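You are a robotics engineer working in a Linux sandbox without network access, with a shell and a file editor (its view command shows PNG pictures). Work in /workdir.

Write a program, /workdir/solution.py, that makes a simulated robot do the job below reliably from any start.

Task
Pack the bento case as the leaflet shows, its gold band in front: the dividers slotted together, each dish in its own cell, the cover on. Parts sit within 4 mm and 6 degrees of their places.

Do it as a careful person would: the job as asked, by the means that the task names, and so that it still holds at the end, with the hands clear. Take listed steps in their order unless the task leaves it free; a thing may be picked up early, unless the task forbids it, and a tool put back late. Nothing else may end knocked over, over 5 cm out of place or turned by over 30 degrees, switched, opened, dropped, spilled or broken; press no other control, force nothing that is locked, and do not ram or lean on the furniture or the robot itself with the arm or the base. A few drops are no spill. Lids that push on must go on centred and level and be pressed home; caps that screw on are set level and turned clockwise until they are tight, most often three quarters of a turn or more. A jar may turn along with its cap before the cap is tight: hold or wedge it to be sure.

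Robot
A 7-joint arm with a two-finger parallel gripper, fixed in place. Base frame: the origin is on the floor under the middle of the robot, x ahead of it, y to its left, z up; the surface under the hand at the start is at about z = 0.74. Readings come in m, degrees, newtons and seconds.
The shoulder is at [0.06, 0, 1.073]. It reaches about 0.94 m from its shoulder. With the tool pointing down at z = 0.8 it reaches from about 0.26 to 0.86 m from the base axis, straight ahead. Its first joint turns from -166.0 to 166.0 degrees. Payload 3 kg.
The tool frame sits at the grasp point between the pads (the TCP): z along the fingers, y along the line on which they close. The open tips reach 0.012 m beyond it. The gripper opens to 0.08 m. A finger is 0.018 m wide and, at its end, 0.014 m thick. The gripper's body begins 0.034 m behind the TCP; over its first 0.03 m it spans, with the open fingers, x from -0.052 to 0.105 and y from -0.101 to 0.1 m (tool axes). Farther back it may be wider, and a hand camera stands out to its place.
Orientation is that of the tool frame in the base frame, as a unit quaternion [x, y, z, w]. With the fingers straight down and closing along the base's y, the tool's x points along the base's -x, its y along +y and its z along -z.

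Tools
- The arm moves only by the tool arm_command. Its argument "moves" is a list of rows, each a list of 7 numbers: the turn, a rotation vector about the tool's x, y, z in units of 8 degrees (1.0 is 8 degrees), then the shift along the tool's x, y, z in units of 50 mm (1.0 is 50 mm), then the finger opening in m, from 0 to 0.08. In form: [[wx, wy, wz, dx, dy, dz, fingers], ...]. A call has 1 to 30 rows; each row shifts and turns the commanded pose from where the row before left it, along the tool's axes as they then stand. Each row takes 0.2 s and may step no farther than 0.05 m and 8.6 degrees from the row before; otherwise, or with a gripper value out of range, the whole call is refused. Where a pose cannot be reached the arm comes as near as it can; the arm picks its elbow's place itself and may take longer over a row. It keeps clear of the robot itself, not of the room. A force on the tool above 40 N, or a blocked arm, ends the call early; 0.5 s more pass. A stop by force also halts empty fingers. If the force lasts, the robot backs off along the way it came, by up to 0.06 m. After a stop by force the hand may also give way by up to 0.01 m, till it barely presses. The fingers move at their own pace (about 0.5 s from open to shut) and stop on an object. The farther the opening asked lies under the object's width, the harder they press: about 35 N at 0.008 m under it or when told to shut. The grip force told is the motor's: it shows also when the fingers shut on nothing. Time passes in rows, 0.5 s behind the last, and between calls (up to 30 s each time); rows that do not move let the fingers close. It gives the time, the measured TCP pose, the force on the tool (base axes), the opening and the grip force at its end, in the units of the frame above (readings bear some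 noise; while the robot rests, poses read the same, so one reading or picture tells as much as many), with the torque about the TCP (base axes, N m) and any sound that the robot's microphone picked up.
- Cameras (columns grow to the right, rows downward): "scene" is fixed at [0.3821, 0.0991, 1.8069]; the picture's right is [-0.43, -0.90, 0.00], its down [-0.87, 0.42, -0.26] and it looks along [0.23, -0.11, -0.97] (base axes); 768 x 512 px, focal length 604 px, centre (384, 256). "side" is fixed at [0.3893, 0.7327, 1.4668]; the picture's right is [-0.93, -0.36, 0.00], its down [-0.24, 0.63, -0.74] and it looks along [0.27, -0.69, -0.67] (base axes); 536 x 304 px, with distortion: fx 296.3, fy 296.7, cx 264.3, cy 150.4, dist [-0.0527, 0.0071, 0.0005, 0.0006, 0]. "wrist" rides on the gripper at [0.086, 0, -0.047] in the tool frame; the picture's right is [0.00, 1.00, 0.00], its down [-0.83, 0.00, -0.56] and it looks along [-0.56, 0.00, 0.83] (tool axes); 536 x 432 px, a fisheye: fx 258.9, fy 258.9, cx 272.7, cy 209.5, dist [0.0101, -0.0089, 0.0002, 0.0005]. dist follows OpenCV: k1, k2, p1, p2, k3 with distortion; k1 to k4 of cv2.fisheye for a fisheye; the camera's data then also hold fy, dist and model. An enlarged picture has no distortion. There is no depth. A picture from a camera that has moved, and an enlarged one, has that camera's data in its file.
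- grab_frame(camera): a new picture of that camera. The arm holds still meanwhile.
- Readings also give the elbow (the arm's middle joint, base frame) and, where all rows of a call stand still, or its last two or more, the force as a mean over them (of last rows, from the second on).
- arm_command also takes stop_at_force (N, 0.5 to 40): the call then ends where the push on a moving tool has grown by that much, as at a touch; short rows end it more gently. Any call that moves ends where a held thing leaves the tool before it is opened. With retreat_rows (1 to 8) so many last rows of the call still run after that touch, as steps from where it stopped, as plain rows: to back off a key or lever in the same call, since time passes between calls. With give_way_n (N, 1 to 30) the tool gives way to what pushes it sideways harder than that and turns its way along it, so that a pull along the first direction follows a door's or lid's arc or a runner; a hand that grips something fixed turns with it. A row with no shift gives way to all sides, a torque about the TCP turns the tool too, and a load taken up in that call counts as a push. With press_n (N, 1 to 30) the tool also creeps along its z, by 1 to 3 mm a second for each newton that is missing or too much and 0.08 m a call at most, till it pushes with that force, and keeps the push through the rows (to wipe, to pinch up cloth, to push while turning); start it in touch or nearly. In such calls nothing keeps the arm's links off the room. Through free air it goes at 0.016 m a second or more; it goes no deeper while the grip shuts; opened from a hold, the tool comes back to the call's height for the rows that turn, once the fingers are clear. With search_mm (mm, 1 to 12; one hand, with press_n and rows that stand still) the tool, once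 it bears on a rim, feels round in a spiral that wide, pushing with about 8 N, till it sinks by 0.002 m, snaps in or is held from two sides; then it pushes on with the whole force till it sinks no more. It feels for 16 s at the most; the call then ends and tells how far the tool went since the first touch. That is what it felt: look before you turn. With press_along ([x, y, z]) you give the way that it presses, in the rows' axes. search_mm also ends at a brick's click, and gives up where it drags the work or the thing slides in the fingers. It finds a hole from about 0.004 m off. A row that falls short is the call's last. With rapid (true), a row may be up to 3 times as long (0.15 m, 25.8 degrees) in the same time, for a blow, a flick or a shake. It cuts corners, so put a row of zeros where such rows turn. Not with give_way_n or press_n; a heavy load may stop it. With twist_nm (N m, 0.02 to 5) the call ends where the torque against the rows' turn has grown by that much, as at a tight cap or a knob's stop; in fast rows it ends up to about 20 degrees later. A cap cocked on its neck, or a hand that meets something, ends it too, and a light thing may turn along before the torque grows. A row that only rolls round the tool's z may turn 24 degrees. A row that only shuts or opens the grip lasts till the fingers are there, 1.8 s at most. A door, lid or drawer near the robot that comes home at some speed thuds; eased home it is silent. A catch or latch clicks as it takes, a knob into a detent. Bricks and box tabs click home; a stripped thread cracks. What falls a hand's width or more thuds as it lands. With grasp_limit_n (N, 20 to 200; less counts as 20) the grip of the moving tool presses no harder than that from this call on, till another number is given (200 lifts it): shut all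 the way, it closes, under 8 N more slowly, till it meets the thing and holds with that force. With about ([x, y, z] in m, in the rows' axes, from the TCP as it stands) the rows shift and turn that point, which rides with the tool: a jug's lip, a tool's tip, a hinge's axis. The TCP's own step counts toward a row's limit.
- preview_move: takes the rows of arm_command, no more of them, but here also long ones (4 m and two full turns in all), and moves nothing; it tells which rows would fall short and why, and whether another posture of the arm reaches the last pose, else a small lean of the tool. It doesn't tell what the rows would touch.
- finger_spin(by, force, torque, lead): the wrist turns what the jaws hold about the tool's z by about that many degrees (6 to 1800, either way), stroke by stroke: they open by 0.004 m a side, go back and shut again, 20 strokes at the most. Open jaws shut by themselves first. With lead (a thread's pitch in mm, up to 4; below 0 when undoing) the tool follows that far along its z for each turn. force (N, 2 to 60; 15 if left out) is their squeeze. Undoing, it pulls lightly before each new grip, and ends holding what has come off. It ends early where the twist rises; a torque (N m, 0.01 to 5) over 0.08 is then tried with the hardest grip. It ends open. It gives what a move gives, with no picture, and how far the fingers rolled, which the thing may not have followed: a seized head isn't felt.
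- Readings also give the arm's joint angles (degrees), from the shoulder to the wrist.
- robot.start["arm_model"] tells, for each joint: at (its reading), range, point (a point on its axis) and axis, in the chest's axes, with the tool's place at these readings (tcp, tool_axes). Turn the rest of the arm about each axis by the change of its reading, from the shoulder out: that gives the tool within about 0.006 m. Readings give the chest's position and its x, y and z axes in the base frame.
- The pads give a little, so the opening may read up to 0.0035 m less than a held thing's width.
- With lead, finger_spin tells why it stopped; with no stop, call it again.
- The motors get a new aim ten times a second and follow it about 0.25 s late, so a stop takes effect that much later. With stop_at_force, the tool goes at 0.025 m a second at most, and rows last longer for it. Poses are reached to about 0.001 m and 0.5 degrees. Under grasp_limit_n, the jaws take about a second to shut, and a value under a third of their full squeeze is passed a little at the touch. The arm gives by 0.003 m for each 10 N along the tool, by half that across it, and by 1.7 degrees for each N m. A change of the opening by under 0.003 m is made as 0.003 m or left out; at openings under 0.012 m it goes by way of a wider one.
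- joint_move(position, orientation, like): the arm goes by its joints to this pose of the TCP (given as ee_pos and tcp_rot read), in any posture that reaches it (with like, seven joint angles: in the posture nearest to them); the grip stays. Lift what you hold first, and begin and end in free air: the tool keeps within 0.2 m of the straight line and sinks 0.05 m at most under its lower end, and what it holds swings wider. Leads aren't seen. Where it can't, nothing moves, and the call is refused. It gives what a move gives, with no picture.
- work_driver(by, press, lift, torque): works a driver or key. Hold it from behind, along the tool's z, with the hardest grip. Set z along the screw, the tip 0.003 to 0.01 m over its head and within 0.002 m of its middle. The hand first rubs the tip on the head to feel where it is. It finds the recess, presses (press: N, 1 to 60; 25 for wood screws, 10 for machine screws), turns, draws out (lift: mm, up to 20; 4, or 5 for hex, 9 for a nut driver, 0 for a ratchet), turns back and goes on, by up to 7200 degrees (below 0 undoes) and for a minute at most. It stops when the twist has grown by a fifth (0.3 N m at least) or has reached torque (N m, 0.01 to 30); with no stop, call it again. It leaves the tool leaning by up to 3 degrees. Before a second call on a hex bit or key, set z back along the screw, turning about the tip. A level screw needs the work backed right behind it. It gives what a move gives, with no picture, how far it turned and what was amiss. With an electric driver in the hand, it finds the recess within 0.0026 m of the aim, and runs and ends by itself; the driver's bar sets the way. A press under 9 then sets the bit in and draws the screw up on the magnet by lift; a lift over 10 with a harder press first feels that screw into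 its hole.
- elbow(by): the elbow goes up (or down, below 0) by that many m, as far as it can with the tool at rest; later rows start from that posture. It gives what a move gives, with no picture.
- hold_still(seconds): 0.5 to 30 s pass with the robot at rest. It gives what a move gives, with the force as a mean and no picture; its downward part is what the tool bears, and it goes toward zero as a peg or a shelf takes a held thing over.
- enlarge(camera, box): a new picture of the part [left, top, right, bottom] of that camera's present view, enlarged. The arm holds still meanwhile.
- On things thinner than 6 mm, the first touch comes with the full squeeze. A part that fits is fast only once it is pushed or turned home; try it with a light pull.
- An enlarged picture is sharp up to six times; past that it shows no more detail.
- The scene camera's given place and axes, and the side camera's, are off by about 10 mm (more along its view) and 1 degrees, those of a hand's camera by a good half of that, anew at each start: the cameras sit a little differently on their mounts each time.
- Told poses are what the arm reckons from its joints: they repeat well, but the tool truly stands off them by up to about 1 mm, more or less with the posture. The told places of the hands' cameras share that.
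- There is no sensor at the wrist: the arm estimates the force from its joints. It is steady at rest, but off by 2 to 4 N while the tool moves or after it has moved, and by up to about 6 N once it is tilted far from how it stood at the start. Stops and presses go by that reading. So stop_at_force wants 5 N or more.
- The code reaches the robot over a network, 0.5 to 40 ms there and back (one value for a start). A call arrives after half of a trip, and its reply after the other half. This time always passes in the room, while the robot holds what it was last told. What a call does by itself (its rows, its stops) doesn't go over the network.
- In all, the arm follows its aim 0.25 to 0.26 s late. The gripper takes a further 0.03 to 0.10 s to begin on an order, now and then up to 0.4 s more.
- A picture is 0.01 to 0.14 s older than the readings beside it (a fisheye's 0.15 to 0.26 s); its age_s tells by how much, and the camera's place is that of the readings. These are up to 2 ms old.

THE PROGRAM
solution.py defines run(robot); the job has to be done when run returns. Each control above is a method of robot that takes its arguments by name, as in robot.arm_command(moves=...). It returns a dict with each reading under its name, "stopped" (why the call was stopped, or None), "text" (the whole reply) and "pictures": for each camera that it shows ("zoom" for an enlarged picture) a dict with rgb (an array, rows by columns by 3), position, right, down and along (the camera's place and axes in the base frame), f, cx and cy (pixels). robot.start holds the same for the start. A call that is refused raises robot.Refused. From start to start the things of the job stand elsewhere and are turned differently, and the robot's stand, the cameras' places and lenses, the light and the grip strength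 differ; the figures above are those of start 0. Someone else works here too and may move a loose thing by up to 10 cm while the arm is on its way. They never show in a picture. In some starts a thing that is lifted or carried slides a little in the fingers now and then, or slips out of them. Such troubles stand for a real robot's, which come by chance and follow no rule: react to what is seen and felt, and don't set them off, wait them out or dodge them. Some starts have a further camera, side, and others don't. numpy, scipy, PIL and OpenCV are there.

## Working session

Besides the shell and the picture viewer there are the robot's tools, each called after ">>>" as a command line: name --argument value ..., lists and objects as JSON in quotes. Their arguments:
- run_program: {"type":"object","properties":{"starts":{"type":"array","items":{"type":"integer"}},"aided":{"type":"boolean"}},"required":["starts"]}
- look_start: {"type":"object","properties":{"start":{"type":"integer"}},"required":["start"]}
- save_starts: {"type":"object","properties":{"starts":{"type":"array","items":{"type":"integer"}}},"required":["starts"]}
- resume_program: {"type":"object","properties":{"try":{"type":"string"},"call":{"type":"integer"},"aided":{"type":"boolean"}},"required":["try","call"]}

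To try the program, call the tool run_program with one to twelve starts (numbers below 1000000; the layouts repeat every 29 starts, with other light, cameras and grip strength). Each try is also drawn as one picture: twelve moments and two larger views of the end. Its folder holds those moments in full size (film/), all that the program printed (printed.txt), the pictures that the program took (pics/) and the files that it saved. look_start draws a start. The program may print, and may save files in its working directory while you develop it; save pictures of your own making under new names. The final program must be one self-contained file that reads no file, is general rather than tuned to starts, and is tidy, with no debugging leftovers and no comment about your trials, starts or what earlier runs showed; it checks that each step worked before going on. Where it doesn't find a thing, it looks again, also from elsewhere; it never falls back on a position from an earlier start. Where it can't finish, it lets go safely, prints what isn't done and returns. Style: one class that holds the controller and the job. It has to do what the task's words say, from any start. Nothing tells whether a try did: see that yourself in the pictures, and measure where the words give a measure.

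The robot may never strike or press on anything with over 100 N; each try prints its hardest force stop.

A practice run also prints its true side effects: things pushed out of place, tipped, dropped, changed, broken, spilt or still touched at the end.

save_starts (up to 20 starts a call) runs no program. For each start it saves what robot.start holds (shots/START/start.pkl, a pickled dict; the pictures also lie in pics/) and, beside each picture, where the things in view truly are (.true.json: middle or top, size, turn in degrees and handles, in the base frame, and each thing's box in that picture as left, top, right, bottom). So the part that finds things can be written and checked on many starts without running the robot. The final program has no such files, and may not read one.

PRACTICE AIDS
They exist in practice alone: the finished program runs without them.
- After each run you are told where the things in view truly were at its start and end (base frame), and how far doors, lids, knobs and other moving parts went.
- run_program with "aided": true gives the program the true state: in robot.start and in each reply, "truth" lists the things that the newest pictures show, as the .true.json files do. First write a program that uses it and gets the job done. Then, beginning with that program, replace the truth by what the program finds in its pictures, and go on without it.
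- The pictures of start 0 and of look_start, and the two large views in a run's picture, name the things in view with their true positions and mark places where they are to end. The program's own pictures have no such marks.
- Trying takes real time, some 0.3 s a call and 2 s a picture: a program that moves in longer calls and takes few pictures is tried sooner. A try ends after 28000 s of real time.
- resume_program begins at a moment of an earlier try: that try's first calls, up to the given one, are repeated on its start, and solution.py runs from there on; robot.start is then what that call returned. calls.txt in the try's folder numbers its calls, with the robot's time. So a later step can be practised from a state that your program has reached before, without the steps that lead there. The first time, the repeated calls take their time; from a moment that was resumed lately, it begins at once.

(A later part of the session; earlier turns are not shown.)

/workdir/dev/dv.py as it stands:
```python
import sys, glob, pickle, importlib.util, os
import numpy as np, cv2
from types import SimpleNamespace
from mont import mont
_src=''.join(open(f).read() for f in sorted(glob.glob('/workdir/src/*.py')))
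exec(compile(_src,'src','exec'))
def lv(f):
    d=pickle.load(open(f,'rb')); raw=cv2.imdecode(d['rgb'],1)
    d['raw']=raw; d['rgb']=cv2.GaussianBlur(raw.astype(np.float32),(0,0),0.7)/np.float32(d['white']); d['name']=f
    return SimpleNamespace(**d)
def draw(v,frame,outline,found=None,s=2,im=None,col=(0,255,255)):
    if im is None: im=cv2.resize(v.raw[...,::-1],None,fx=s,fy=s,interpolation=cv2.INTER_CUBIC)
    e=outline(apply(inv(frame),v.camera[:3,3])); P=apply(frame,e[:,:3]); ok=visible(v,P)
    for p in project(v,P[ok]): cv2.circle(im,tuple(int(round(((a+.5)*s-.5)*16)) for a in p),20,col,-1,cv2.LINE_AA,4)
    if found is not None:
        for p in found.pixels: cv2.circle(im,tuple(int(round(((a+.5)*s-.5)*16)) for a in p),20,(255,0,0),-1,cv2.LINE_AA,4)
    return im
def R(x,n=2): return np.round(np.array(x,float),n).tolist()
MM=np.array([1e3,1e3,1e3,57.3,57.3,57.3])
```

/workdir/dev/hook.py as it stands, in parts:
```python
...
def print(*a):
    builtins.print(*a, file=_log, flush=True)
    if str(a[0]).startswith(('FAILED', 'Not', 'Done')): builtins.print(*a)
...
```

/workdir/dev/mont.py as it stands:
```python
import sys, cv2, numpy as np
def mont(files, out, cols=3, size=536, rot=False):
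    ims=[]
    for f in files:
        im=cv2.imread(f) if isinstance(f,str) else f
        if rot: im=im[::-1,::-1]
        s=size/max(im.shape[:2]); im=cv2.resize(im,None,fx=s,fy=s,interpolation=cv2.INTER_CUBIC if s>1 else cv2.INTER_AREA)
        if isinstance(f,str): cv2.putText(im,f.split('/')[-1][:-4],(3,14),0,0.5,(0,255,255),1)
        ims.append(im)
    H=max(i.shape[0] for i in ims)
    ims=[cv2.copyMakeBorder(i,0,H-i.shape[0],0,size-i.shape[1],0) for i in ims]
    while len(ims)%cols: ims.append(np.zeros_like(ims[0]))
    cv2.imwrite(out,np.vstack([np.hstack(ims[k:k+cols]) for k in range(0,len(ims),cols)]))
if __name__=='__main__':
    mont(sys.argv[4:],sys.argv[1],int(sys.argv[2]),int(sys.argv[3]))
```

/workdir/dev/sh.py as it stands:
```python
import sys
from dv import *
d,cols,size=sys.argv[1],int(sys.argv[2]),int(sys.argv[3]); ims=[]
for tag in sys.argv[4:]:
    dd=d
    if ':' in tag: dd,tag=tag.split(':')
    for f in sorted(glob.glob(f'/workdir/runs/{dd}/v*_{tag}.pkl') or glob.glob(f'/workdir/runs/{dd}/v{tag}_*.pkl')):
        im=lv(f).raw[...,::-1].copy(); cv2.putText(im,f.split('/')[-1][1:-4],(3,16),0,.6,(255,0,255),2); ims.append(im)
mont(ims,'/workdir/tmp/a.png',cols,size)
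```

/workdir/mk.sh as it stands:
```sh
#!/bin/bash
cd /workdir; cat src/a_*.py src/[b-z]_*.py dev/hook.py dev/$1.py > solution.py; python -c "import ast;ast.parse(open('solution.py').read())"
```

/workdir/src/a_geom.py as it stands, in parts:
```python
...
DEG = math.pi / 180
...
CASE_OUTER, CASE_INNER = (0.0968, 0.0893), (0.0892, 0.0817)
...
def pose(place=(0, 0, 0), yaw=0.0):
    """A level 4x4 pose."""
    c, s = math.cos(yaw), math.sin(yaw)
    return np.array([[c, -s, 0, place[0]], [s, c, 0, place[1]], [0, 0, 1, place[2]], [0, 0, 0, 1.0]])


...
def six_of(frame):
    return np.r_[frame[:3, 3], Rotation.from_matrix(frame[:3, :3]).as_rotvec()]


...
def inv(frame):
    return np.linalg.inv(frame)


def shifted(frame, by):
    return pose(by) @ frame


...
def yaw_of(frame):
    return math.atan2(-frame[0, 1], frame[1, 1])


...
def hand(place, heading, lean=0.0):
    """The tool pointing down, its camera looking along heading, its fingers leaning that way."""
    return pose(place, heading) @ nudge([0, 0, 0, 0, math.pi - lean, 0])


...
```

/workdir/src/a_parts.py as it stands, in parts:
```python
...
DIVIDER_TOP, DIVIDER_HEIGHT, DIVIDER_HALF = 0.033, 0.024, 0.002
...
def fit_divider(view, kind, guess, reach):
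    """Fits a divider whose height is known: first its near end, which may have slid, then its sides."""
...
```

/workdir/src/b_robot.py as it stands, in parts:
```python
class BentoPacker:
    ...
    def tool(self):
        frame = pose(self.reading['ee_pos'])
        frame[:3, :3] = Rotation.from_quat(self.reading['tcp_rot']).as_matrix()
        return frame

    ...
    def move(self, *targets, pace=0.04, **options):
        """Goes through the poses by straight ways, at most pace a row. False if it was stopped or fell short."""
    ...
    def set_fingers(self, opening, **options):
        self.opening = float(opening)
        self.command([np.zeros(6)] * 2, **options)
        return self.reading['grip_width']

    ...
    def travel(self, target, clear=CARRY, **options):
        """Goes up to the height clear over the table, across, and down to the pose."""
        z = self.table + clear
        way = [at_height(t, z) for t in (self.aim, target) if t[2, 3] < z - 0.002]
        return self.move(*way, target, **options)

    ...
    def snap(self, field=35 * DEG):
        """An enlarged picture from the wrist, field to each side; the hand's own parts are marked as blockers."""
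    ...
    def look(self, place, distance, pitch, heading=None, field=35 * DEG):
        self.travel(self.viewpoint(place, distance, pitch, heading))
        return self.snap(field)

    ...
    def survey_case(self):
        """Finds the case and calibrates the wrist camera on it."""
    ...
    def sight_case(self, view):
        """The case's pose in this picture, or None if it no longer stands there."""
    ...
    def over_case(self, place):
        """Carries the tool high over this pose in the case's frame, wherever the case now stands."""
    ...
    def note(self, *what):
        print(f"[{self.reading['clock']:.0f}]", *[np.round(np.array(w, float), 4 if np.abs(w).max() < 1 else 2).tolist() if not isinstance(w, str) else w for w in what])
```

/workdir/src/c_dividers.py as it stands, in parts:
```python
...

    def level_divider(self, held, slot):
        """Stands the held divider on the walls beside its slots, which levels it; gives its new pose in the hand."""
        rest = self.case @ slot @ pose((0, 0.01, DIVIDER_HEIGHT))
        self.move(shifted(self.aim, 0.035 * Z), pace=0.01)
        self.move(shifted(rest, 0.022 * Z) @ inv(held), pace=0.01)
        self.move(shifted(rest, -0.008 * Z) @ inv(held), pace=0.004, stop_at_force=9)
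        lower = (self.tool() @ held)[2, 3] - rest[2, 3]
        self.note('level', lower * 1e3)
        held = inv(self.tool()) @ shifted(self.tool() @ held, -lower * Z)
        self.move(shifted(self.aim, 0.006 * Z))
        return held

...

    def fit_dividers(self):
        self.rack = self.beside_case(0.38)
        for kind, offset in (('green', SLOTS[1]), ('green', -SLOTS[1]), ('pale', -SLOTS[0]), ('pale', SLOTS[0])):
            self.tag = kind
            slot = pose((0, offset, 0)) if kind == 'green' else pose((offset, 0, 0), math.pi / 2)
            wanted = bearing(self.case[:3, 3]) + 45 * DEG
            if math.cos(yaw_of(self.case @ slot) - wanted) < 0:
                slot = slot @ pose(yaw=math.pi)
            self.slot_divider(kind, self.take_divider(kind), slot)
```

```bash
cd /workdir && cat runs/014_start11/log.txt | cut -c1-200; echo ------; cat runs/014_start23/log.txt | cut -c1-200; ls runs/014_start23
```

```text
[0] rough case 0.976 [0.506, 0.5067, 0.772]
[6] case 0.8016 [1.02, 1.0, 0.98]
[26] calibrated 0.8828 [6.4, 2.41, -6.5, -0.17, 0.46, 0.13] [0.5081, 0.4936, 0.7716] -45.66
[36] divider [0.2405, 0.7624, 0.7726] -10.0 -0.0
[48] sight case 0.7521 [-0.5967, 0.3286, -0.4596, 0.8121]
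[51] held [-0.15, 0.66, 1.03]
[51] sight case 0.8539 [0.03, -0.12, -1.31, -1.38]
[60] proud -0.1923
[73] divider [0.2225, 0.7826, 0.7726] -15.0 -1.0
[84] sight case 0.8958 [0.06, 0.12, -0.51, 1.85]
[88] held [-0.11, 1.01, 1.2]
[88] sight case 0.7479 [-0.03, -0.11, -1.48, -0.24]
   ~ 96.5 [0.498, 0.4649, 0.7904] [0.8, 1.1, 3.9] 0.0032 28.9 ['stopped in row 5: the force on the tool changed by as much as was aske']
[96] proud 13.94
   ~ 101.7 [0.4935, 0.4569, 0.7936] [2.2, -1.3, 3.5] 0.0032 29.0 ['stopped in row 9: the force on the tool changed by as much as was aske']
[102] level -6.73
[104] held [-1.12, 1.33, 16.91]
[104] sight case 0.732 [-1.14, -0.14, -1.29, -3.78]
   ~ 112.6 [0.4957, 0.4676, 0.7904] [1.5, 1.1, 3.3] 0.0032 28.8 ['stopped in row 3: the force on the tool changed by as much as was aske']
[113] proud 20.73
   ~ 117.7 [0.4917, 0.4608, 0.7903] [-0.1, 1.0, 3.8] 0.0032 28.7 ['stopped in row 9: the force on the tool changed by as much as was aske']
[118] level -3.42
[120] held [-0.34, 0.91, 9.32]
[120] sight case 0.7158 [-2.44, 0.53, -1.44, -18.04]
   ~ 128.6 [0.4959, 0.4695, 0.7898] [-3.0, -0.1, 3.5] 0.0032 28.9 ['stopped in row 4: the force on the tool changed by as much as was aske']
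[129] proud 23.62
   ~ 133.4 [0.4904, 0.4625, 0.7923] [2.5, -2.2, 2.8] 0.0032 28.7 ['stopped in row 8: the force on the tool changed by as much as was aske']
[133] level 2.02
[136] held [0.25, -0.52, -5.65]
[136] sight case 0.7368 [-2.23, 2.58, -1.45, -27.11]
   ~ 144.2 [0.4939, 0.4735, 0.7898] [0.3, -1.8, 3.6] 0.0032 28.9 ['stopped in row 3: the force on the tool changed by as much as was aske']
[144] proud 21.53
   ~ 149.2 [0.4893, 0.4674, 0.7901] [0.2, -0.5, 3.7] 0.0032 28.6 ['stopped in row 9: the force on the tool changed by as much as was aske']
[149] level -2.14
[151] held [-0.24, 0.55, 6.72]
[151] sight case 0.7128 [-2.56, 1.17, -1.55, -24.36]
   ~ 160.1 [0.4929, 0.4769, 0.7882] [-0.5, 1.0, 3.4] 0.0032 29.2 ['stopped in row 3: the force on the tool changed by as much as was aske']
[160] proud 22.07
   ~ 164.9 [0.4882, 0.4695, 0.7909] [1.8, 1.8, 1.1] 0.0032 29.1 ['stopped in row 8: the force on the tool changed by as much as was aske']
[165] level 0.7481
FAILED a green divider does not go into its slots

------
[0] rough case 0.9933 [0.5054, 0.4785, 0.772]
[6] case 0.9809 [1.01, 1.01, 0.99]
[26] calibrated 0.9141 [4.35, -1.24, 6.88, -0.17, 0.19, 0.38] [0.4949, 0.4722, 0.7706] -43.57
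[36] divider [0.2356, 0.7639, 0.7716] -10.0 0.0
[48] sight case 0.7617 [-0.3704, 0.4183, 0.0894, 0.7145]
[51] held [-0.3, -0.41, -3.6]
[51] sight case 0.7312 [0.14, 0.0, -0.69, -1.11]
[60] proud 0.3356
[74] divider [0.219, 0.7854, 0.7716] -15.0 -2.0
[85] sight case 0.8594 [-0.1301, -0.4804, -0.0566, -0.822]
[88] held [-0.3594, 0.1063, 0.1362]
[88] sight case 0.7188 [0.43, -0.11, -0.68, 1.95]
[98] proud 0.321
[111] divider [0.2021, 0.8062, 0.7716] -40.0 -2.0
[122] sight case 0.8991 [-0.47, 0.15, -0.57, -1.32]
[125] held [-1.35, 0.3, -0.65]
[125] sight case 0.9073 [-0.01, -0.45, -1.18, 0.14]
   ~ 134.0 [0.4449, 0.4656, 0.7862] [-0.9, -2.1, 2.8] 0.003 29.2 ['stopped in row 6: the force on the tool changed by as much as was aske']
[134] proud 11.19
   ~ 138.7 [0.4389, 0.4727, 0.7987] [0.7, -1.1, 0.7] 0.003 28.5 ['stopped in row 9: the force on the tool changed by as much as was aske']
[139] level -0.0995
[141] held [-0.16, -0.16, -6.28]
[141] sight case 0.8837 [-0.65, 0.44, -1.38, -2.37]
   ~ 149.9 [0.4453, 0.466, 0.786] [-0.2, -1.0, 4.4] 0.003 29.1 ['stopped in row 6: the force on the tool changed by as much as was aske']
[150] proud 10.92
   ~ 154.4 [0.4387, 0.4723, 0.7986] [-0.1, -1.1, 2.3] 0.003 29.1 ['stopped in row 9: the force on the tool changed by as much as was aske']
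[154] level -0.2546
[157] sight case 0.8846 [0.27, 0.01, -1.33, -0.18]
   ~ 165.8 [0.4452, 0.466, 0.7862] [-0.8, -1.6, 4.5] 0.003 28.6 ['stopped in row 6: the force on the tool changed by as much as was aske']
[166] proud 11.48
   ~ 170.3 [0.4379, 0.4725, 0.7984] [-0.9, -0.3, 1.7] 0.003 28.7 ['stopped in row 9: the force on the tool changed by as much as was aske']
[170] level -0.3193
[172] held [-0.64, 0.83, 13.93]
[172] sight case 0.8682 [-0.03, -0.13, -1.15, 0.12]
   ~ 181.7 [0.4464, 0.4661, 0.7863] [-1.5, -1.1, 3.2] 0.003 28.7 ['stopped in row 6: the force on the tool changed by as much as was aske']
[182] proud 11.9
   ~ 186.6 [0.4391, 0.4733, 0.7984] [-0.7, -1.4, 2.3] 0.003 29.5 ['stopped in row 9: the force on the tool changed by as much as was aske']
[187] level 0.1916
[189] sight case 0.8797 [-0.21, 0.02, -1.27, 0.29]
   ~ 197.9 [0.446, 0.4658, 0.7862] [-1.1, -1.1, 3.1] 0.003 29.0 ['stopped in row 6: the force on the tool changed by as much as was aske']
[198] proud 11.61
   ~ 202.9 [0.439, 0.4739, 0.7985] [-0.7, -0.4, 2.3] 0.003 29.3 ['stopped in row 9: the force on the tool changed by as much as was aske']
[203] level 0.0988
FAILED a pale divider does not go into its slots

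calls.txt
film
film.png
log.txt
pics
printed.txt
solution.py
v001_cal.pkl
v002_cal.pkl
v003_cal.pkl
v004_cal.pkl
v005_cal.pkl
v006_cal.pkl
v007_cal.pkl
v008_cal.pkl
v009_green.pkl
v010_green.pkl
v011_green.pkl
v012_green.pkl
v013_green.pkl
v014_green.pkl
v015_green.pkl
v016_green.pkl
v017_pale.pkl
v018_pale.pkl
v019_pale.pkl
v020_pale.pkl
v021_pale.pkl
v022_pale.pkl
v023_pale.pkl
v024_pale.pkl
v025_end.pkl
```

View /workdir/start0/pics/000_scene.png

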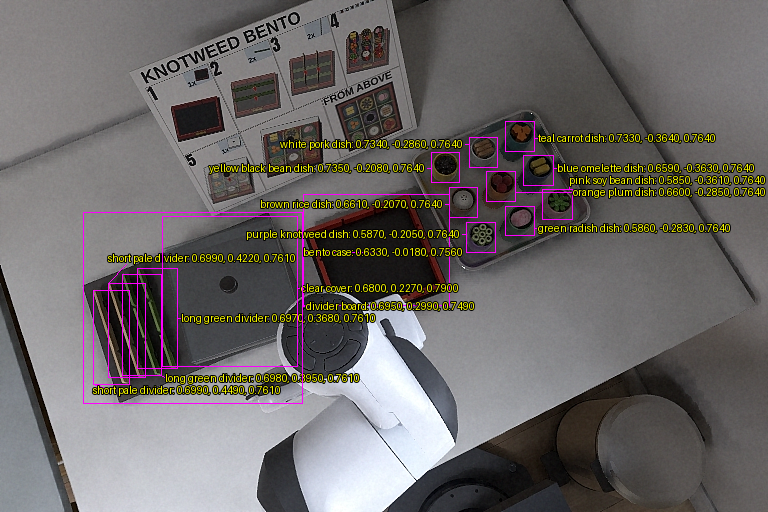

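```bash
cd /workdir/dev && python sh.py 014_start23 3 520 019 020 021 022 023 025
```

```text
(no output)
```

View /workdir/tmp/a.png

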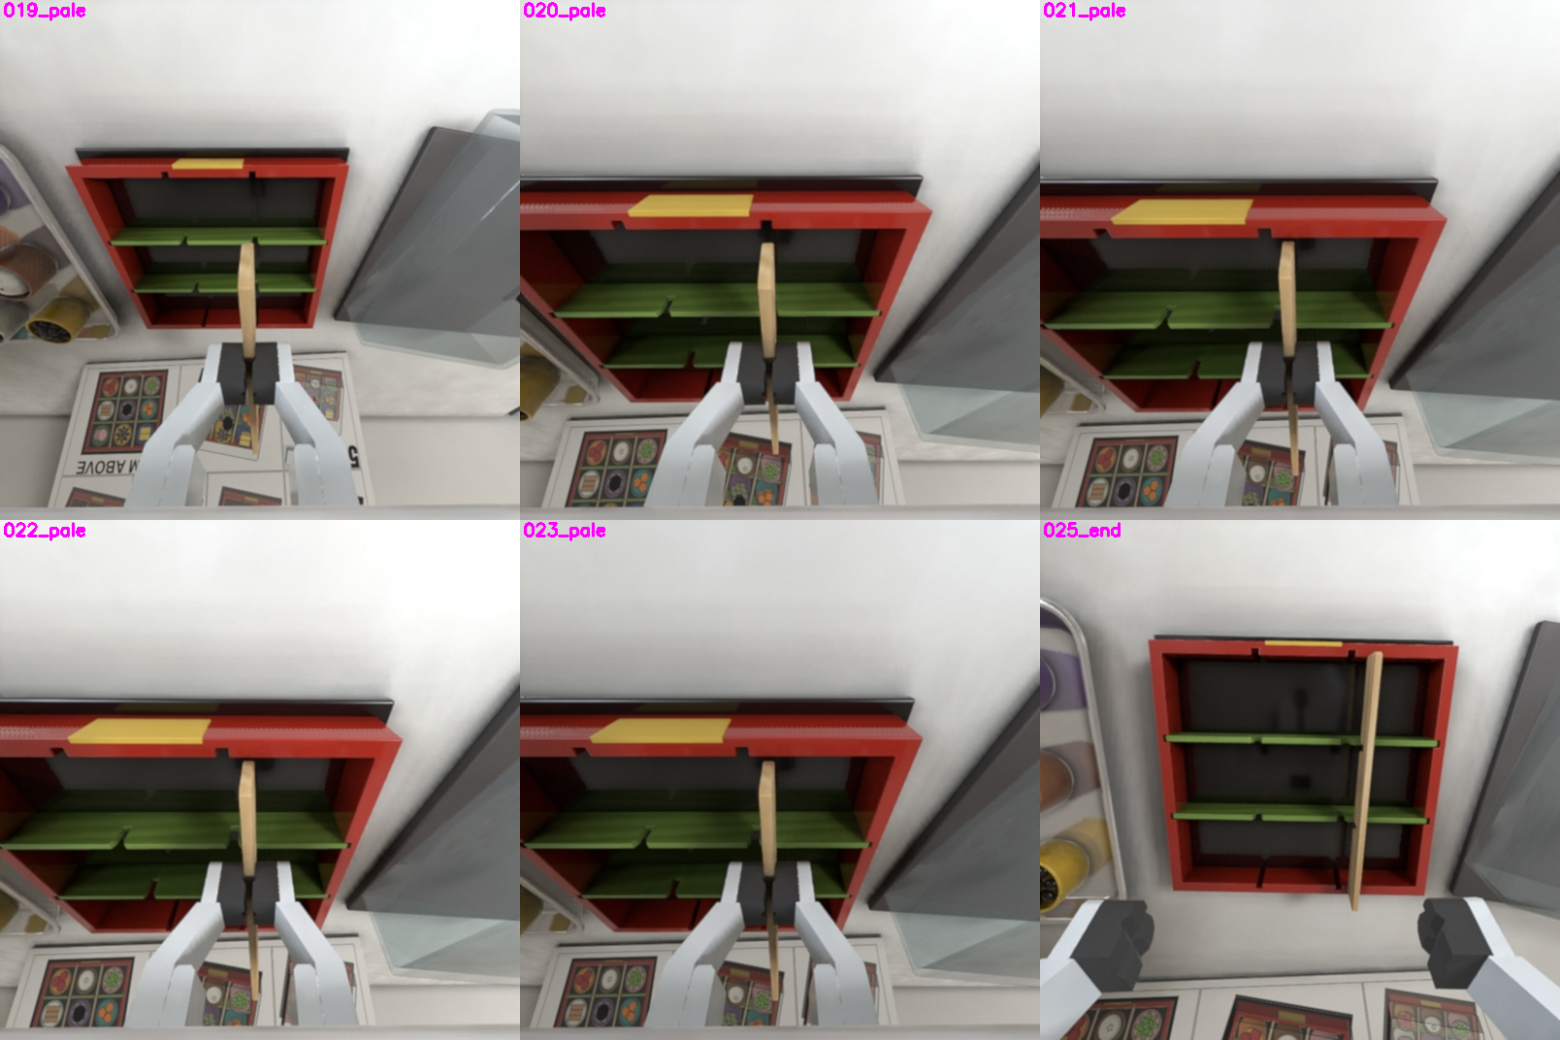

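```bash
cd /workdir/dev && cat > t5.py <<'E'
from dv import *
for run,ns in (('014_start23',range(18,26)),('014_start11',range(13,21))):
  for n in ns:
    fs=glob.glob(f'/workdir/runs/{run}/v{n:03d}_*.pkl')
    if not fs: continue
    v=lv(fs[0])
    print(run,n,R(v.tool[:3,3],4), R(yaw_of(v.tool)/DEG), None if v.truth is None else len(v.truth))
    if v.truth:
        for t in v.truth:
            if 'divider' in t['name'] and 'board' not in t['name'] or 'case' in t['name']: print('    ',{k:t[k] for k in t if k!='box'})
E
python t5.py | cut -c1-230 | head -70
```

```text
014_start23 18 [0.1654, 0.7784, 0.8209] 38.14 16
     {'name': 'bento case', 'centre': [0.496, 0.472, 0.756], 'size': [0.21, 0.195, 0.032], 'yaw': -44.0, 'tilt': 0, 'foot_top_z': [0.74, 0.772]}
     {'name': 'long green divider', 'centre': [0.476, 0.452, 0.76], 'size': [0.186, 0.004, 0.024], 'yaw': 136.0, 'tilt': 0, 'foot_top_z': [0.748, 0.772]}
     {'name': 'short pale divider', 'centre': [0.187, 0.828, 0.761], 'size': [0.171, 0.004, 0.024], 'yaw': 38.0, 'tilt': 0, 'foot_top_z': [0.749, 0.773]}
     {'name': 'long green divider', 'centre': [0.515, 0.493, 0.76], 'size': [0.186, 0.004, 0.024], 'yaw': 136.0, 'tilt': 0, 'foot_top_z': [0.748, 0.772]}
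     {'name': 'short pale divider', 'centre': [0.203, 0.807, 0.761], 'size': [0.171, 0.004, 0.024], 'yaw': 38.0, 'tilt': 0, 'foot_top_z': [0.749, 0.773]}
014_start23 19 [0.4439, 0.4655, 0.8895] 46.51 16
     {'name': 'bento case', 'centre': [0.496, 0.472, 0.756], 'size': [0.21, 0.195, 0.032], 'yaw': -44.0, 'tilt': 0, 'foot_top_z': [0.74, 0.772]}
     {'name': 'long green divider', 'centre': [0.476, 0.452, 0.76], 'size': [0.186, 0.004, 0.024], 'yaw': 136.0, 'tilt': 0, 'foot_top_z': [0.748, 0.772]}
     {'name': 'short pale divider', 'centre': [0.187, 0.828, 0.761], 'size': [0.171, 0.004, 0.024], 'yaw': 38.0, 'tilt': 0, 'foot_top_z': [0.749, 0.773]}
     {'name': 'long green divider', 'centre': [0.515, 0.493, 0.76], 'size': [0.186, 0.004, 0.024], 'yaw': 136.0, 'tilt': 0, 'foot_top_z': [0.748, 0.772]}
     {'name': 'short pale divider', 'centre': [0.473, 0.494, 0.874], 'size': [0.171, 0.004, 0.024], 'yaw': 47.0, 'tilt': 1, 'foot_top_z': [0.862, 0.886]}
014_start23 20 [0.4435, 0.4655, 0.8123] 46.52 16
     {'name': 'bento case', 'centre': [0.496, 0.472, 0.756], 'size': [0.21, 0.195, 0.032], 'yaw': -44.0, 'tilt': 0, 'foot_top_z': [0.74, 0.772]}
     {'name': 'long green divider', 'centre': [0.476, 0.452, 0.76], 'size': [0.186, 0.004, 0.024], 'yaw': 136.0, 'tilt': 0, 'foot_top_z': [0.748, 0.772]}
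     {'name': 'short pale divider', 'centre': [0.187, 0.828, 0.761], 'size': [0.171, 0.004, 0.024], 'yaw': 38.0, 'tilt': 0, 'foot_top_z': [0.749, 0.773]}
     {'name': 'long green divider', 'centre': [0.515, 0.493, 0.76], 'size': [0.186, 0.004, 0.024], 'yaw': 136.0, 'tilt': 0, 'foot_top_z': [0.748, 0.772]}
     {'name': 'short pale divider', 'centre': [0.473, 0.495, 0.797], 'size': [0.171, 0.004, 0.024], 'yaw': 47.0, 'tilt': 0, 'foot_top_z': [0.785, 0.809]}
014_start23 21 [0.4384, 0.4722, 0.8034] 46.47 16
     {'name': 'bento case', 'centre': [0.496, 0.473, 0.756], 'size': [0.21, 0.195, 0.032], 'yaw': -44.0, 'tilt': 0, 'foot_top_z': [0.74, 0.772]}
     {'name': 'long green divider', 'centre': [0.476, 0.453, 0.76], 'size': [0.186, 0.004, 0.024], 'yaw': 136.0, 'tilt': 0, 'foot_top_z': [0.748, 0.772]}
     {'name': 'short pale divider', 'centre': [0.187, 0.828, 0.761], 'size': [0.171, 0.004, 0.024], 'yaw': 38.0, 'tilt': 0, 'foot_top_z': [0.749, 0.773]}
     {'name': 'long green divider', 'centre': [0.515, 0.493, 0.76], 'size': [0.186, 0.004, 0.024], 'yaw': 136.0, 'tilt': 0, 'foot_top_z': [0.748, 0.772]}
     {'name': 'short pale divider', 'centre': [0.469, 0.502, 0.792], 'size': [0.171, 0.004, 0.024], 'yaw': 46.0, 'tilt': 6, 'foot_top_z': [0.772, 0.813]}
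014_start23 22 [0.4376, 0.4729, 0.8037] 46.97 16
     {'name': 'bento case', 'centre': [0.496, 0.473, 0.756], 'size': [0.21, 0.195, 0.032], 'yaw': -44.0, 'tilt': 0, 'foot_top_z': [0.74, 0.772]}
     {'name': 'long green divider', 'centre': [0.476, 0.453, 0.76], 'size': [0.186, 0.004, 0.024], 'yaw': 136.0, 'tilt': 0, 'foot_top_z': [0.748, 0.772]}
     {'name': 'short pale divider', 'centre': [0.187, 0.828, 0.761], 'size': [0.171, 0.004, 0.024], 'yaw': 38.0, 'tilt': 0, 'foot_top_z': [0.749, 0.773]}
     {'name': 'long green divider', 'centre': [0.515, 0.493, 0.76], 'size': [0.186, 0.004, 0.024], 'yaw': 136.0, 'tilt': 0, 'foot_top_z': [0.748, 0.772]}
     {'name': 'short pale divider', 'centre': [0.467, 0.503, 0.793], 'size': [0.171, 0.004, 0.024], 'yaw': 47.0, 'tilt': 7, 'foot_top_z': [0.771, 0.815]}
014_start23 23 [0.4378, 0.473, 0.8043] 46.49 16
     {'name': 'bento case', 'centre': [0.496, 0.473, 0.756], 'size': [0.21, 0.195, 0.032], 'yaw': -44.0, 'tilt': 0, 'foot_top_z': [0.74, 0.772]}
     {'name': 'long green divider', 'centre': [0.476, 0.453, 0.76], 'size': [0.186, 0.004, 0.024], 'yaw': 136.0, 'tilt': 0, 'foot_top_z': [0.748, 0.772]}
     {'name': 'short pale divider', 'centre': [0.187, 0.828, 0.761], 'size': [0.171, 0.004, 0.024], 'yaw': 38.0, 'tilt': 0, 'foot_top_z': [0.749, 0.773]}
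     {'name': 'long green divider', 'centre': [0.515, 0.493, 0.76], 'size': [0.186, 0.004, 0.024], 'yaw': 136.0, 'tilt': 0, 'foot_top_z': [0.748, 0.772]}
     {'name': 'short pale divider', 'centre': [0.468, 0.502, 0.793], 'size': [0.171, 0.004, 0.024], 'yaw': 47.0, 'tilt': 6, 'foot_top_z': [0.772, 0.815]}
014_start23 24 [0.4385, 0.4739, 0.8038] 45.97 16
     {'name': 'bento case', 'centre': [0.496, 0.473, 0.756], 'size': [0.21, 0.195, 0.032], 'yaw': -44.0, 'tilt': 0, 'foot_top_z': [0.74, 0.772]}
     {'name': 'long green divider', 'centre': [0.477, 0.452, 0.76], 'size': [0.186, 0.004, 0.024], 'yaw': 136.0, 'tilt': 0, 'foot_top_z': [0.748, 0.772]}
     {'name': 'short pale divider', 'centre': [0.187, 0.828, 0.761], 'size': [0.171, 0.004, 0.024], 'yaw': 38.0, 'tilt': 0, 'foot_top_z': [0.749, 0.773]}
     {'name': 'long green divider', 'centre': [0.515, 0.493, 0.76], 'size': [0.186, 0.004, 0.024], 'yaw': 136.0, 'tilt': 0, 'foot_top_z': [0.748, 0.772]}
     {'name': 'short pale divider', 'centre': [0.469, 0.503, 0.793], 'size': [0.171, 0.004, 0.024], 'yaw': 46.0, 'tilt': 7, 'foot_top_z': [0.771, 0.815]}
014_start23 25 [0.5021, 0.476, 0.9162] 47.66 16
     {'name': 'bento case', 'centre': [0.496, 0.473, 0.756], 'size': [0.21, 0.195, 0.032], 'yaw': -44.0, 'tilt': 0, 'foot_top_z': [0.74, 0.772]}
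     {'name': 'long green divider', 'centre': [0.477, 0.452, 0.76], 'size': [0.186, 0.004, 0.024], 'yaw': 136.0, 'tilt': 2, 'foot_top_z': [0.748, 0.772]}
     {'name': 'short pale divider', 'centre': [0.187, 0.828, 0.761], 'size': [0.171, 0.004, 0.024], 'yaw': 38.0, 'tilt': 0, 'foot_top_z': [0.749, 0.773]}
     {'name': 'long green divider', 'centre': [0.515, 0.493, 0.76], 'size': [0.186, 0.004, 0.024], 'yaw': 136.0, 'tilt': 0, 'foot_top_z': [0.748, 0.772]}
     {'name': 'short pale divider', 'centre': [0.468, 0.503, 0.784], 'size': [0.171, 0.004, 0.024], 'yaw': 45.0, 'tilt': 0, 'foot_top_z': [0.772, 0.796]}
014_start11 13 [0.2337, 0.6913, 1.0331] 76.89 16
     {'name': 'bento case', 'centre': [0.508, 0.494, 0.756], 'size': [0.21, 0.195, 0.032], 'yaw': -46.0, 'tilt': 0, 'foot_top_z': [0.74, 0.772]}
     {'name': 'long green divider', 'centre': [0.222, 0.782, 0.761], 'size': [0.186, 0.004, 0.024], 'yaw': 41.0, 'tilt': 0, 'foot_top_z': [0.749, 0.773]}
     {'name': 'short pale divider', 'centre': [0.186, 0.823, 0.761], 'size': [0.171, 0.004, 0.024], 'yaw': 41.0, 'tilt': 0, 'foot_top_z': [0.749, 0.773]}
     {'name': 'long green divider', 'centre': [0.529, 0.513, 0.76], 'size': [0.186, 0.004, 0.024], 'yaw': 134.0, 'tilt': 0, 'foot_top_z': [0.748, 0.772]}
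     {'name': 'short pale divider', 'centre': [0.204, 0.802, 0.761], 'size': [0.171, 0.004, 0.024], 'yaw': 41.0, 'tilt': 0, 'foot_top_z': [0.749, 0.773]}
014_start11 14 [0.2165, 0.7746, 0.8217] 41.97 16
     {'name': 'bento case', 'centre': [0.508, 0.494, 0.756], 'size': [0.21, 0.195, 0.032], 'yaw': -46.0, 'tilt': 0, 'foot_top_z': [0.74, 0.772]}
     {'name': 'long green divider', 'centre': [0.222, 0.782, 0.761], 'size': [0.186, 0.004, 0.024], 'yaw': 41.0, 'tilt': 0, 'foot_top_z': [0.749, 0.773]}
     {'name': 'short pale divider', 'centre': [0.186, 0.823, 0.761], 'size': [0.171, 0.004, 0.024], 'yaw': 41.0, 'tilt': 0, 'foot_top_z': [0.749, 0.773]}
     {'name': 'long green divider', 'centre': [0.529, 0.513, 0.76], 'size': [0.186, 0.004, 0.024], 'yaw': 134.0, 'tilt': 0, 'foot_top_z': [0.748, 0.772]}
     {'name': 'short pale divider', 'centre': [0.204, 0.802, 0.761], 'size': [0.171, 0.004, 0.024], 'yaw': 41.0, 'tilt': 0, 'foot_top_z': [0.749, 0.773]}
014_start11 15 [0.499, 0.4646, 0.8906] 134.59 16
     {'name': 'bento case', 'centre': [0.508, 0.494, 0.756], 'size': [0.21, 0.195, 0.032], 'yaw': -46.0, 'tilt': 0, 'foot_top_z': [0.74, 0.772]}
     {'name': 'long green divider', 'centre': [0.488, 0.474, 0.875], 'size': [0.186, 0.004, 0.024], 'yaw': 135.0, 'tilt': 0, 'foot_top_z': [0.863, 0.887]}
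     {'name': 'short pale divider', 'centre': [0.186, 0.823, 0.761], 'size': [0.171, 0.004, 0.024], 'yaw': 41.0, 'tilt': 0, 'foot_top_z': [0.749, 0.773]}
     {'name': 'long green divider', 'centre': [0.529, 0.513, 0.76], 'size': [0.186, 0.004, 0.024], 'yaw': 134.0, 'tilt': 0, 'foot_top_z': [0.748, 0.772]}
     {'name': 'short pale divider', 'centre': [0.204, 0.802, 0.761], 'size': [0.171, 0.004, 0.024], 'yaw': 41.0, 'tilt': 0, 'foot_top_z': [0.749, 0.773]}
014_start11 16 [0.4991, 0.4651, 0.8131] 134.59 16
     {'name': 'bento case', 'centre': [0.508, 0.494, 0.756], 'size': [0.21, 0.195, 0.032], 'yaw': -46.0, 'tilt': 0, 'foot_top_z': [0.74, 0.772]}
     {'name': 'long green divider', 'centre': [0.488, 0.475, 0.798], 'size': [0.186, 0.004, 0.024], 'yaw': 135.0, 'tilt': 0, 'foot_top_z': [0.785, 0.81]}
     {'name': 'short pale divider', 'centre': [0.186, 0.823, 0.761], 'size': [0.171, 0.004, 0.024], 'yaw': 41.0, 'tilt': 0, 'foot_top_z': [0.749, 0.773]}
```

```bash
cd /workdir && python - <<'E'
import re
s=open('src/c_dividers.py').read()
a=s.index('    def level_divider'); b=s.index('    def fit_dividers')
new='''    def regrip_divider(self, held, slot):
        """Stands the divider on the wall that runs along it, which levels it, and takes it anew by its middle."""
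        wall = (np.array(CASE_OUTER) + CASE_INNER) / 2
        place = (math.copysign(wall[0], slot[0, 3]), 0, 0) if slot[0, 3] else (0, -wall[1], 0)
        rest = self.case @ pose(place, yaw_of(slot)) @ pose(DIVIDER_HEIGHT * Z)
        self.travel(shifted(rest, 0.018 * Z) @ inv(held), clear=0.085, pace=0.02)
        self.move(shifted(rest, -0.006 * Z) @ inv(held), pace=0.004, stop_at_force=18)
        self.note('regrip', ((self.tool() @ held)[2, 3] - rest[2, 3]) * 1e3)
        self.set_fingers(0.010)
        side = inv(held)[:3, 3] * Y
        grip = rest @ pose(side, yaw_of(inv(held))) @ hand((-0.01, 0, 0.003), 0)
        self.move(grip, pace=0.01)
        self.set_fingers(0)
        self.move(shifted(grip, 0.012 * Z), pace=0.01)
        return inv(grip) @ rest

    def slot_divider(self, kind, held, slot):
        """Lowers the held divider into its slots, swaying it a little until its ends have entered."""
        self.over_case(slot @ inv(held))
        if inv(held)[0, 3] < -0.016:
            held = self.regrip_divider(held, slot)
        for error in self.errors:
            self.travel(self.case @ slot @ pose((DIVIDER_HEIGHT + 0.012) * Z) @ inv(held), clear=0.07, pace=0.025)
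            view = self.snap(42 * DEG)
            divider = fit_divider(view, kind, view.tool @ held, inv(held)[0, 3] - 0.012)
            if divider is not None:
                view.blockers.append((divider @ pose(-0.012 * Z), (0.096, 0.004, 0.014)))
                self.note('held', (six_of(inv(view.tool @ held) @ divider) * 1e3)[[0, 1, 5]])
                held = inv(view.tool) @ divider
            if self.sight_case(view) is None:
                self.over_case(slot @ inv(held))
                continue
            seat = self.case @ slot @ pose((error[0] * 1e-3, error[1] * 1e-3, 0), error[2] * 1e-3)
            sway = [seat @ pose((0, self.amp * math.sin(k * math.pi / 28) * math.sin(k * math.pi / 4), DIVIDER_HEIGHT - 0.002 - k * 0.00016))
                    for k in range(29)]
            self.move(seat @ pose((DIVIDER_HEIGHT + 0.002) * Z) @ inv(held), pace=0.004, stop_at_force=15)
            self.move(*[s @ inv(held) for s in sway], stop_at_force=15)
            self.move(seat @ pose(-0.003 * Z) @ inv(held), pace=0.004, stop_at_force=12)
            proud = (self.tool() @ held)[2, 3] - seat[2, 3]
            self.note('PROUD', error, proud * 1e3)
            if proud < 0.003:
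                if error is not self.errors[-1]:
                    self.move(seat @ pose(0.03 * Z) @ inv(held), pace=0.005)
                    continue
                self.set_fingers(0.014)
                self.move(shifted(self.aim, 0.03 * Z), pace=0.015)
                return
            self.move(shifted(self.aim, 0.03 * Z), pace=0.005)
            held = self.regrip_divider(held, slot)
        raise RuntimeError(f'a {kind} divider does not go into its slots')

'''
open('src/c_dividers.py','w').write(s[:a]+new+s[b:])
E
cat > dev/e8.py <<'E'
class Exp(Rec):
    amp=0.003
    n=0
    def slot_divider(self,kind,held,slot):
        self.n+=1
        if self.n in (1,3): self.errors=[(0,1,0),(0,-1,0),(0,0,12),(0,0,-12),(0,1,8),(0,-1,8),(0,1.8,0),(0,-1.8,0),(1,0,0),(-1,0,0),[0,0,0]]
        else: self.errors=[[0,0,0]]
        super().slot_divider(kind,held,slot)
def run(robot):
    b = Exp(robot)
    b.tag = 'cal'; b.survey_case()
    try: b.fit_dividers()
    except RuntimeError as e: print('FAILED', e)
    b.opening = .08
    b.tag = 'end'; b.look(b.case[:3, 3], .22, 15 * DEG)
E
./mk.sh e8
```

```text
(no output)
```

>>> run_program --starts '[11,23]' --aided true

```text
start 11: the program ran to its end; ended at 536 s after 303 calls; force stops 0; side effects: none; picture: runs/015_start11/film.png
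truly, at the start (base frame, m): bento case middle [0.507, 0.493, 0.756], turned -46.0 degrees; long green divider middle [0.222, 0.782, 0.761], turned 41.0 degrees; short pale divider middle [0.186, 0.823, 0.761], turned 41.0 degrees; long green divider middle [0.24, 0.762, 0.761], turned 41.0 degrees; short pale divider middle [0.204, 0.802, 0.761], turned 41.0 degrees; clear cover middle [0.328, 0.661, 0.79], turned -49.0 degrees; blue omelette dish middle [0.76, 0.255, 0.764], turned -48.0 degrees; yellow black bean dish middle [0.711, 0.421, 0.764], turned -48.0 degrees; green radish dish middle [0.653, 0.264, 0.764], turned -48.0 degrees; teal carrot dish middle [0.815, 0.305, 0.764], turned -48.0 degrees; purple knotweed dish middle [0.601, 0.322, 0.764], turned -48.0 degrees; white pork dish middle [0.763, 0.363, 0.764], turned -48.0 degrees; pink soy bean dish middle [0.705, 0.206, 0.764], turned -48.0 degrees; brown rice dish middle [0.656, 0.372, 0.764], turned -48.0 degrees; orange plum dish middle [0.708, 0.314, 0.764], turned -48.0 degrees; square steel tray middle [0.708, 0.314, 0.75], turned -48.0 degrees
truly, at the end (base frame, m): bento case middle [0.508, 0.49, 0.756], turned -46.0 degrees; long green divider middle [0.488, 0.47, 0.76], turned 134.0 degrees; short pale divider middle [0.529, 0.468, 0.76], turned 44.0 degrees; long green divider middle [0.528, 0.509, 0.76], turned 134.0 degrees; short pale divider middle [0.487, 0.511, 0.76], turned 44.0 degrees; clear cover middle [0.329, 0.661, 0.79], turned -49.0 degrees; blue omelette dish middle [0.76, 0.255, 0.764], turned -48.0 degrees; yellow black bean dish middle [0.711, 0.421, 0.764], turned -48.0 degrees; green radish dish middle [0.653, 0.264, 0.764], turned -48.0 degrees; teal carrot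 dish middle [0.815, 0.305, 0.764], turned -48.0 degrees; purple knotweed dish middle [0.601, 0.322, 0.764], turned -48.0 degrees; white pork dish middle [0.763, 0.363, 0.764], turned -48.0 degrees; pink soy bean dish middle [0.705, 0.206, 0.764], turned -48.0 degrees; brown rice dish middle [0.656, 0.372, 0.764], turned -48.0 degrees; orange plum dish middle [0.708, 0.314, 0.764], turned -48.0 degrees; bento leaflet middle [0.709, 0.664, 0.873], turned -46.0 degrees

start 23: the program ran to its end; ended at 490 s after 276 calls; force stops 0; side effects: none; picture: runs/015_start23/film.png
truly, at the start (base frame, m): bento case middle [0.496, 0.472, 0.756], turned -43.0 degrees; long green divider middle [0.22, 0.786, 0.761], turned 38.0 degrees; short pale divider middle [0.187, 0.828, 0.761], turned 38.0 degrees; long green divider middle [0.237, 0.765, 0.761], turned 38.0 degrees; short pale divider middle [0.203, 0.807, 0.761], turned 38.0 degrees; clear cover middle [0.312, 0.651, 0.79], turned -150.0 degrees; blue omelette dish middle [0.762, 0.234, 0.764], turned -43.0 degrees; yellow black bean dish middle [0.697, 0.394, 0.764], turned -43.0 degrees; green radish dish middle [0.654, 0.233, 0.764], turned -43.0 degrees; teal carrot dish middle [0.812, 0.288, 0.764], turned -43.0 degrees; purple knotweed dish middle [0.597, 0.286, 0.764], turned -43.0 degrees; white pork dish middle [0.755, 0.341, 0.764], turned -43.0 degrees; pink soy bean dish middle [0.711, 0.18, 0.764], turned -43.0 degrees; brown rice dish middle [0.647, 0.34, 0.764], turned -43.0 degrees; orange plum dish middle [0.704, 0.287, 0.764], turned -43.0 degrees
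truly, at the end (base frame, m): bento case middle [0.483, 0.47, 0.756], turned -44.0 degrees; long green divider middle [0.463, 0.449, 0.76], turned 136.0 degrees; short pale divider middle [0.505, 0.448, 0.76], turned 46.0 degrees; long green divider middle [0.502, 0.49, 0.76], turned 136.0 degrees; short pale divider middle [0.461, 0.491, 0.76], turned 46.0 degrees; clear cover middle [0.312, 0.651, 0.79], turned -150.0 degrees; blue omelette dish middle [0.762, 0.234, 0.764], turned -43.0 degrees; yellow black bean dish middle [0.697, 0.394, 0.764], turned -43.0 degrees; green radish dish middle [0.654, 0.233, 0.764], turned -43.0 degrees; teal carrot dish middle [0.812, 0.288, 0.764], turned -43.0 degrees; purple knotweed dish middle [0.597, 0.286, 0.764], turned -43.0 degrees; white pork dish middle [0.755, 0.341, 0.764], turned -43.0 degrees; pink soy bean dish middle [0.711, 0.18, 0.764], turned -43.0 degrees; brown rice dish middle [0.647, 0.34, 0.764], turned -43.0 degrees; orange plum dish middle [0.704, 0.287, 0.764], turned -43.0 degrees; bento leaflet middle [0.725, 0.665, 0.873], turned -39.0 degrees
```

```bash
cd /workdir && for s in 11 23; do grep -E "PROUD|regrip|~" runs/015_start$s/log.txt | cut -c1-110; echo; done
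```

```text
   ~ 38.6 [0.2333, 0.7561, 0.7831] [-0.1, -0.5, 1.1] 0.013 0.1 ['stopped in row 4: the force on the tool chang
[74] PROUD [0.0, 1.0, 0.0] 0.0609
[88] PROUD [0.0, -1.0, 0.0] 0.1073
[102] PROUD [0.0, 0.0, 12.0] 0.2801
   ~ 116.1 [0.534, 0.5037, 0.7762] [-1.1, 0.9, 2.0] 0.003 28.9 ['stopped in row 7: the force on the tool chang
[116] PROUD [0.0, 0.0, -12.0] 0.3484
   ~ 129.6 [0.5369, 0.5025, 0.7898] [-0.7, -1.2, 3.8] 0.0032 28.6 ['stopped in row 5: the force on the tool ch
[130] PROUD [0.0, 1.0, 8.0] 14.03
[136] regrip -0.2458
   ~ 152.9 [0.5354, 0.5055, 0.7803] [-0.2, -0.2, 4.8] 0.0034 29.5 ['stopped in row 7: the force on the tool ch
[153] PROUD [0.0, -1.0, 8.0] 5.67
[159] regrip -5.79
[176] PROUD [0.0, 1.8, 0.0] -0.5421
   ~ 189.7 [0.539, 0.5031, 0.7866] [1.1, 0.4, 3.0] 0.0032 28.7 ['stopped in row 5: the force on the tool chang
[190] PROUD [0.0, -1.8, 0.0] 11.86
[196] regrip -1.82
[213] PROUD [1.0, 0.0, 0.0] -3.11
[227] PROUD [-1.0, 0.0, 0.0] -3.33
[242] PROUD [0.0, 0.0, 0.0] -3.93
[278] PROUD [0.0, 0.0, 0.0] 0.0151
[306] regrip -0.358
   ~ 323.9 [0.4807, 0.5063, 0.7828] [0.3, 1.3, 4.8] 0.0034 28.8 ['stopped in row 6: the force on the tool chan
[324] PROUD [0.0, 1.0, 0.0] 8.15
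[330] regrip -5.39
[346] PROUD [0.0, -1.0, 0.0] 0.0744
[360] PROUD [0.0, 0.0, 12.0] -0.4765
   ~ 374.8 [0.483, 0.5052, 0.7741] [-0.2, 1.0, 3.1] 0.0032 29.2 ['stopped in row 7: the force on the tool chan
[375] PROUD [0.0, 0.0, -12.0] -0.55
[389] PROUD [0.0, 1.0, 8.0] -0.4755
   ~ 402.7 [0.4835, 0.5049, 0.7868] [-0.6, -0.9, 4.5] 0.0033 29.3 ['stopped in row 5: the force on the tool ch
[403] PROUD [0.0, -1.0, 8.0] 12.14
[409] regrip -1.39
[426] PROUD [0.0, 1.8, 0.0] -4.09
[440] PROUD [0.0, -1.8, 0.0] -4.67
[455] PROUD [1.0, 0.0, 0.0] -4.47
[470] PROUD [-1.0, 0.0, 0.0] -4.24
[484] PROUD [0.0, 0.0, 0.0] -3.61
[512] regrip 0.2058
[530] PROUD [0.0, 0.0, 0.0] -3.68

[59] PROUD [0.0, 1.0, 0.0] 0.1526
   ~ 73.7 [0.5208, 0.4852, 0.7739] [0.2, -0.5, 2.6] 0.0032 28.8 ['stopped in row 7: the force on the tool chan
[74] PROUD [0.0, -1.0, 0.0] 0.3059
[88] PROUD [0.0, 0.0, 12.0] 0.1704
   ~ 101.7 [0.5189, 0.4834, 0.7732] [-0.5, -0.9, 1.3] 0.0032 29.2 ['stopped in row 7: the force on the tool ch
[102] PROUD [0.0, 0.0, -12.0] -0.3508
   ~ 116.0 [0.517, 0.4822, 0.773] [0.6, -2.0, 1.6] 0.0032 29.1 ['stopped in row 7: the force on the tool chang
[116] PROUD [0.0, 1.0, 8.0] -0.7001
[130] PROUD [0.0, -1.0, 8.0] -0.9045
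   ~ 144.4 [0.5152, 0.4797, 0.7725] [-1.1, 0.5, 2.0] 0.0032 29.2 ['stopped in row 7: the force on the tool cha
[144] PROUD [0.0, 1.8, 0.0] -1.06
[158] PROUD [0.0, -1.8, 0.0] -1.08
[173] PROUD [1.0, 0.0, 0.0] -1.2
   ~ 187.1 [0.5124, 0.4803, 0.7724] [0.3, -0.8, 1.6] 0.0032 29.0 ['stopped in row 7: the force on the tool cha
[187] PROUD [-1.0, 0.0, 0.0] -1.14
[201] PROUD [0.0, 0.0, 0.0] -1.51
   ~ 238.8 [0.4775, 0.4365, 0.7731] [-1.6, -1.1, 2.7] 0.0032 29.2 ['stopped in row 7: the force on the tool ch
[239] PROUD [0.0, 0.0, 0.0] 0.2468
[266] regrip 0.3225
   ~ 283.4 [0.4537, 0.4819, 0.79] [-0.3, -1.9, 1.1] 0.0035 28.3 ['stopped in row 4: the force on the tool chan
[283] PROUD [0.0, 1.0, 0.0] 16.47
[290] regrip -6.53
   ~ 306.0 [0.4581, 0.4817, 0.7737] [0.3, -0.9, 1.0] 0.0032 28.8 ['stopped in row 7: the force on the tool cha
[306] PROUD [0.0, -1.0, 0.0] 0.1368
[320] PROUD [0.0, 0.0, 12.0] -0.1699
   ~ 334.1 [0.4563, 0.4824, 0.7733] [-1.7, 0.1, 2.7] 0.0032 28.5 ['stopped in row 7: the force on the tool cha
[334] PROUD [0.0, 0.0, -12.0] -0.2702
[348] PROUD [0.0, 1.0, 8.0] -0.3635
[362] PROUD [0.0, -1.0, 8.0] -0.7834
   ~ 372.7 [0.4551, 0.4843, 0.7966] [-0.7, -0.4, 2.0] 0.0032 29.4 ['stopped in row 20: the force on the tool c
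   ~ 374.0 [0.4554, 0.4843, 0.7965] [-0.3, 0.1, 1.1] 0.0032 29.1 ['stopped in row 4: the force on the tool cha
[374] PROUD [0.0, 1.8, 0.0] 23.0
[380] regrip -1.33
[396] PROUD [0.0, -1.8, 0.0] -4.13
[410] PROUD [1.0, 0.0, 0.0] -4.54
[425] PROUD [-1.0, 0.0, 0.0] -4.54
[438] PROUD [0.0, 0.0, 0.0] -3.14
   ~ 466.6 [0.5097, 0.364, 0.7979] [-0.9, -1.6, 1.7] 0.003 29.1 ['stopped in row 8: the force on the tool chan
[467] regrip 0.2992
[484] PROUD [0.0, 0.0, 0.0] -0.3243
```

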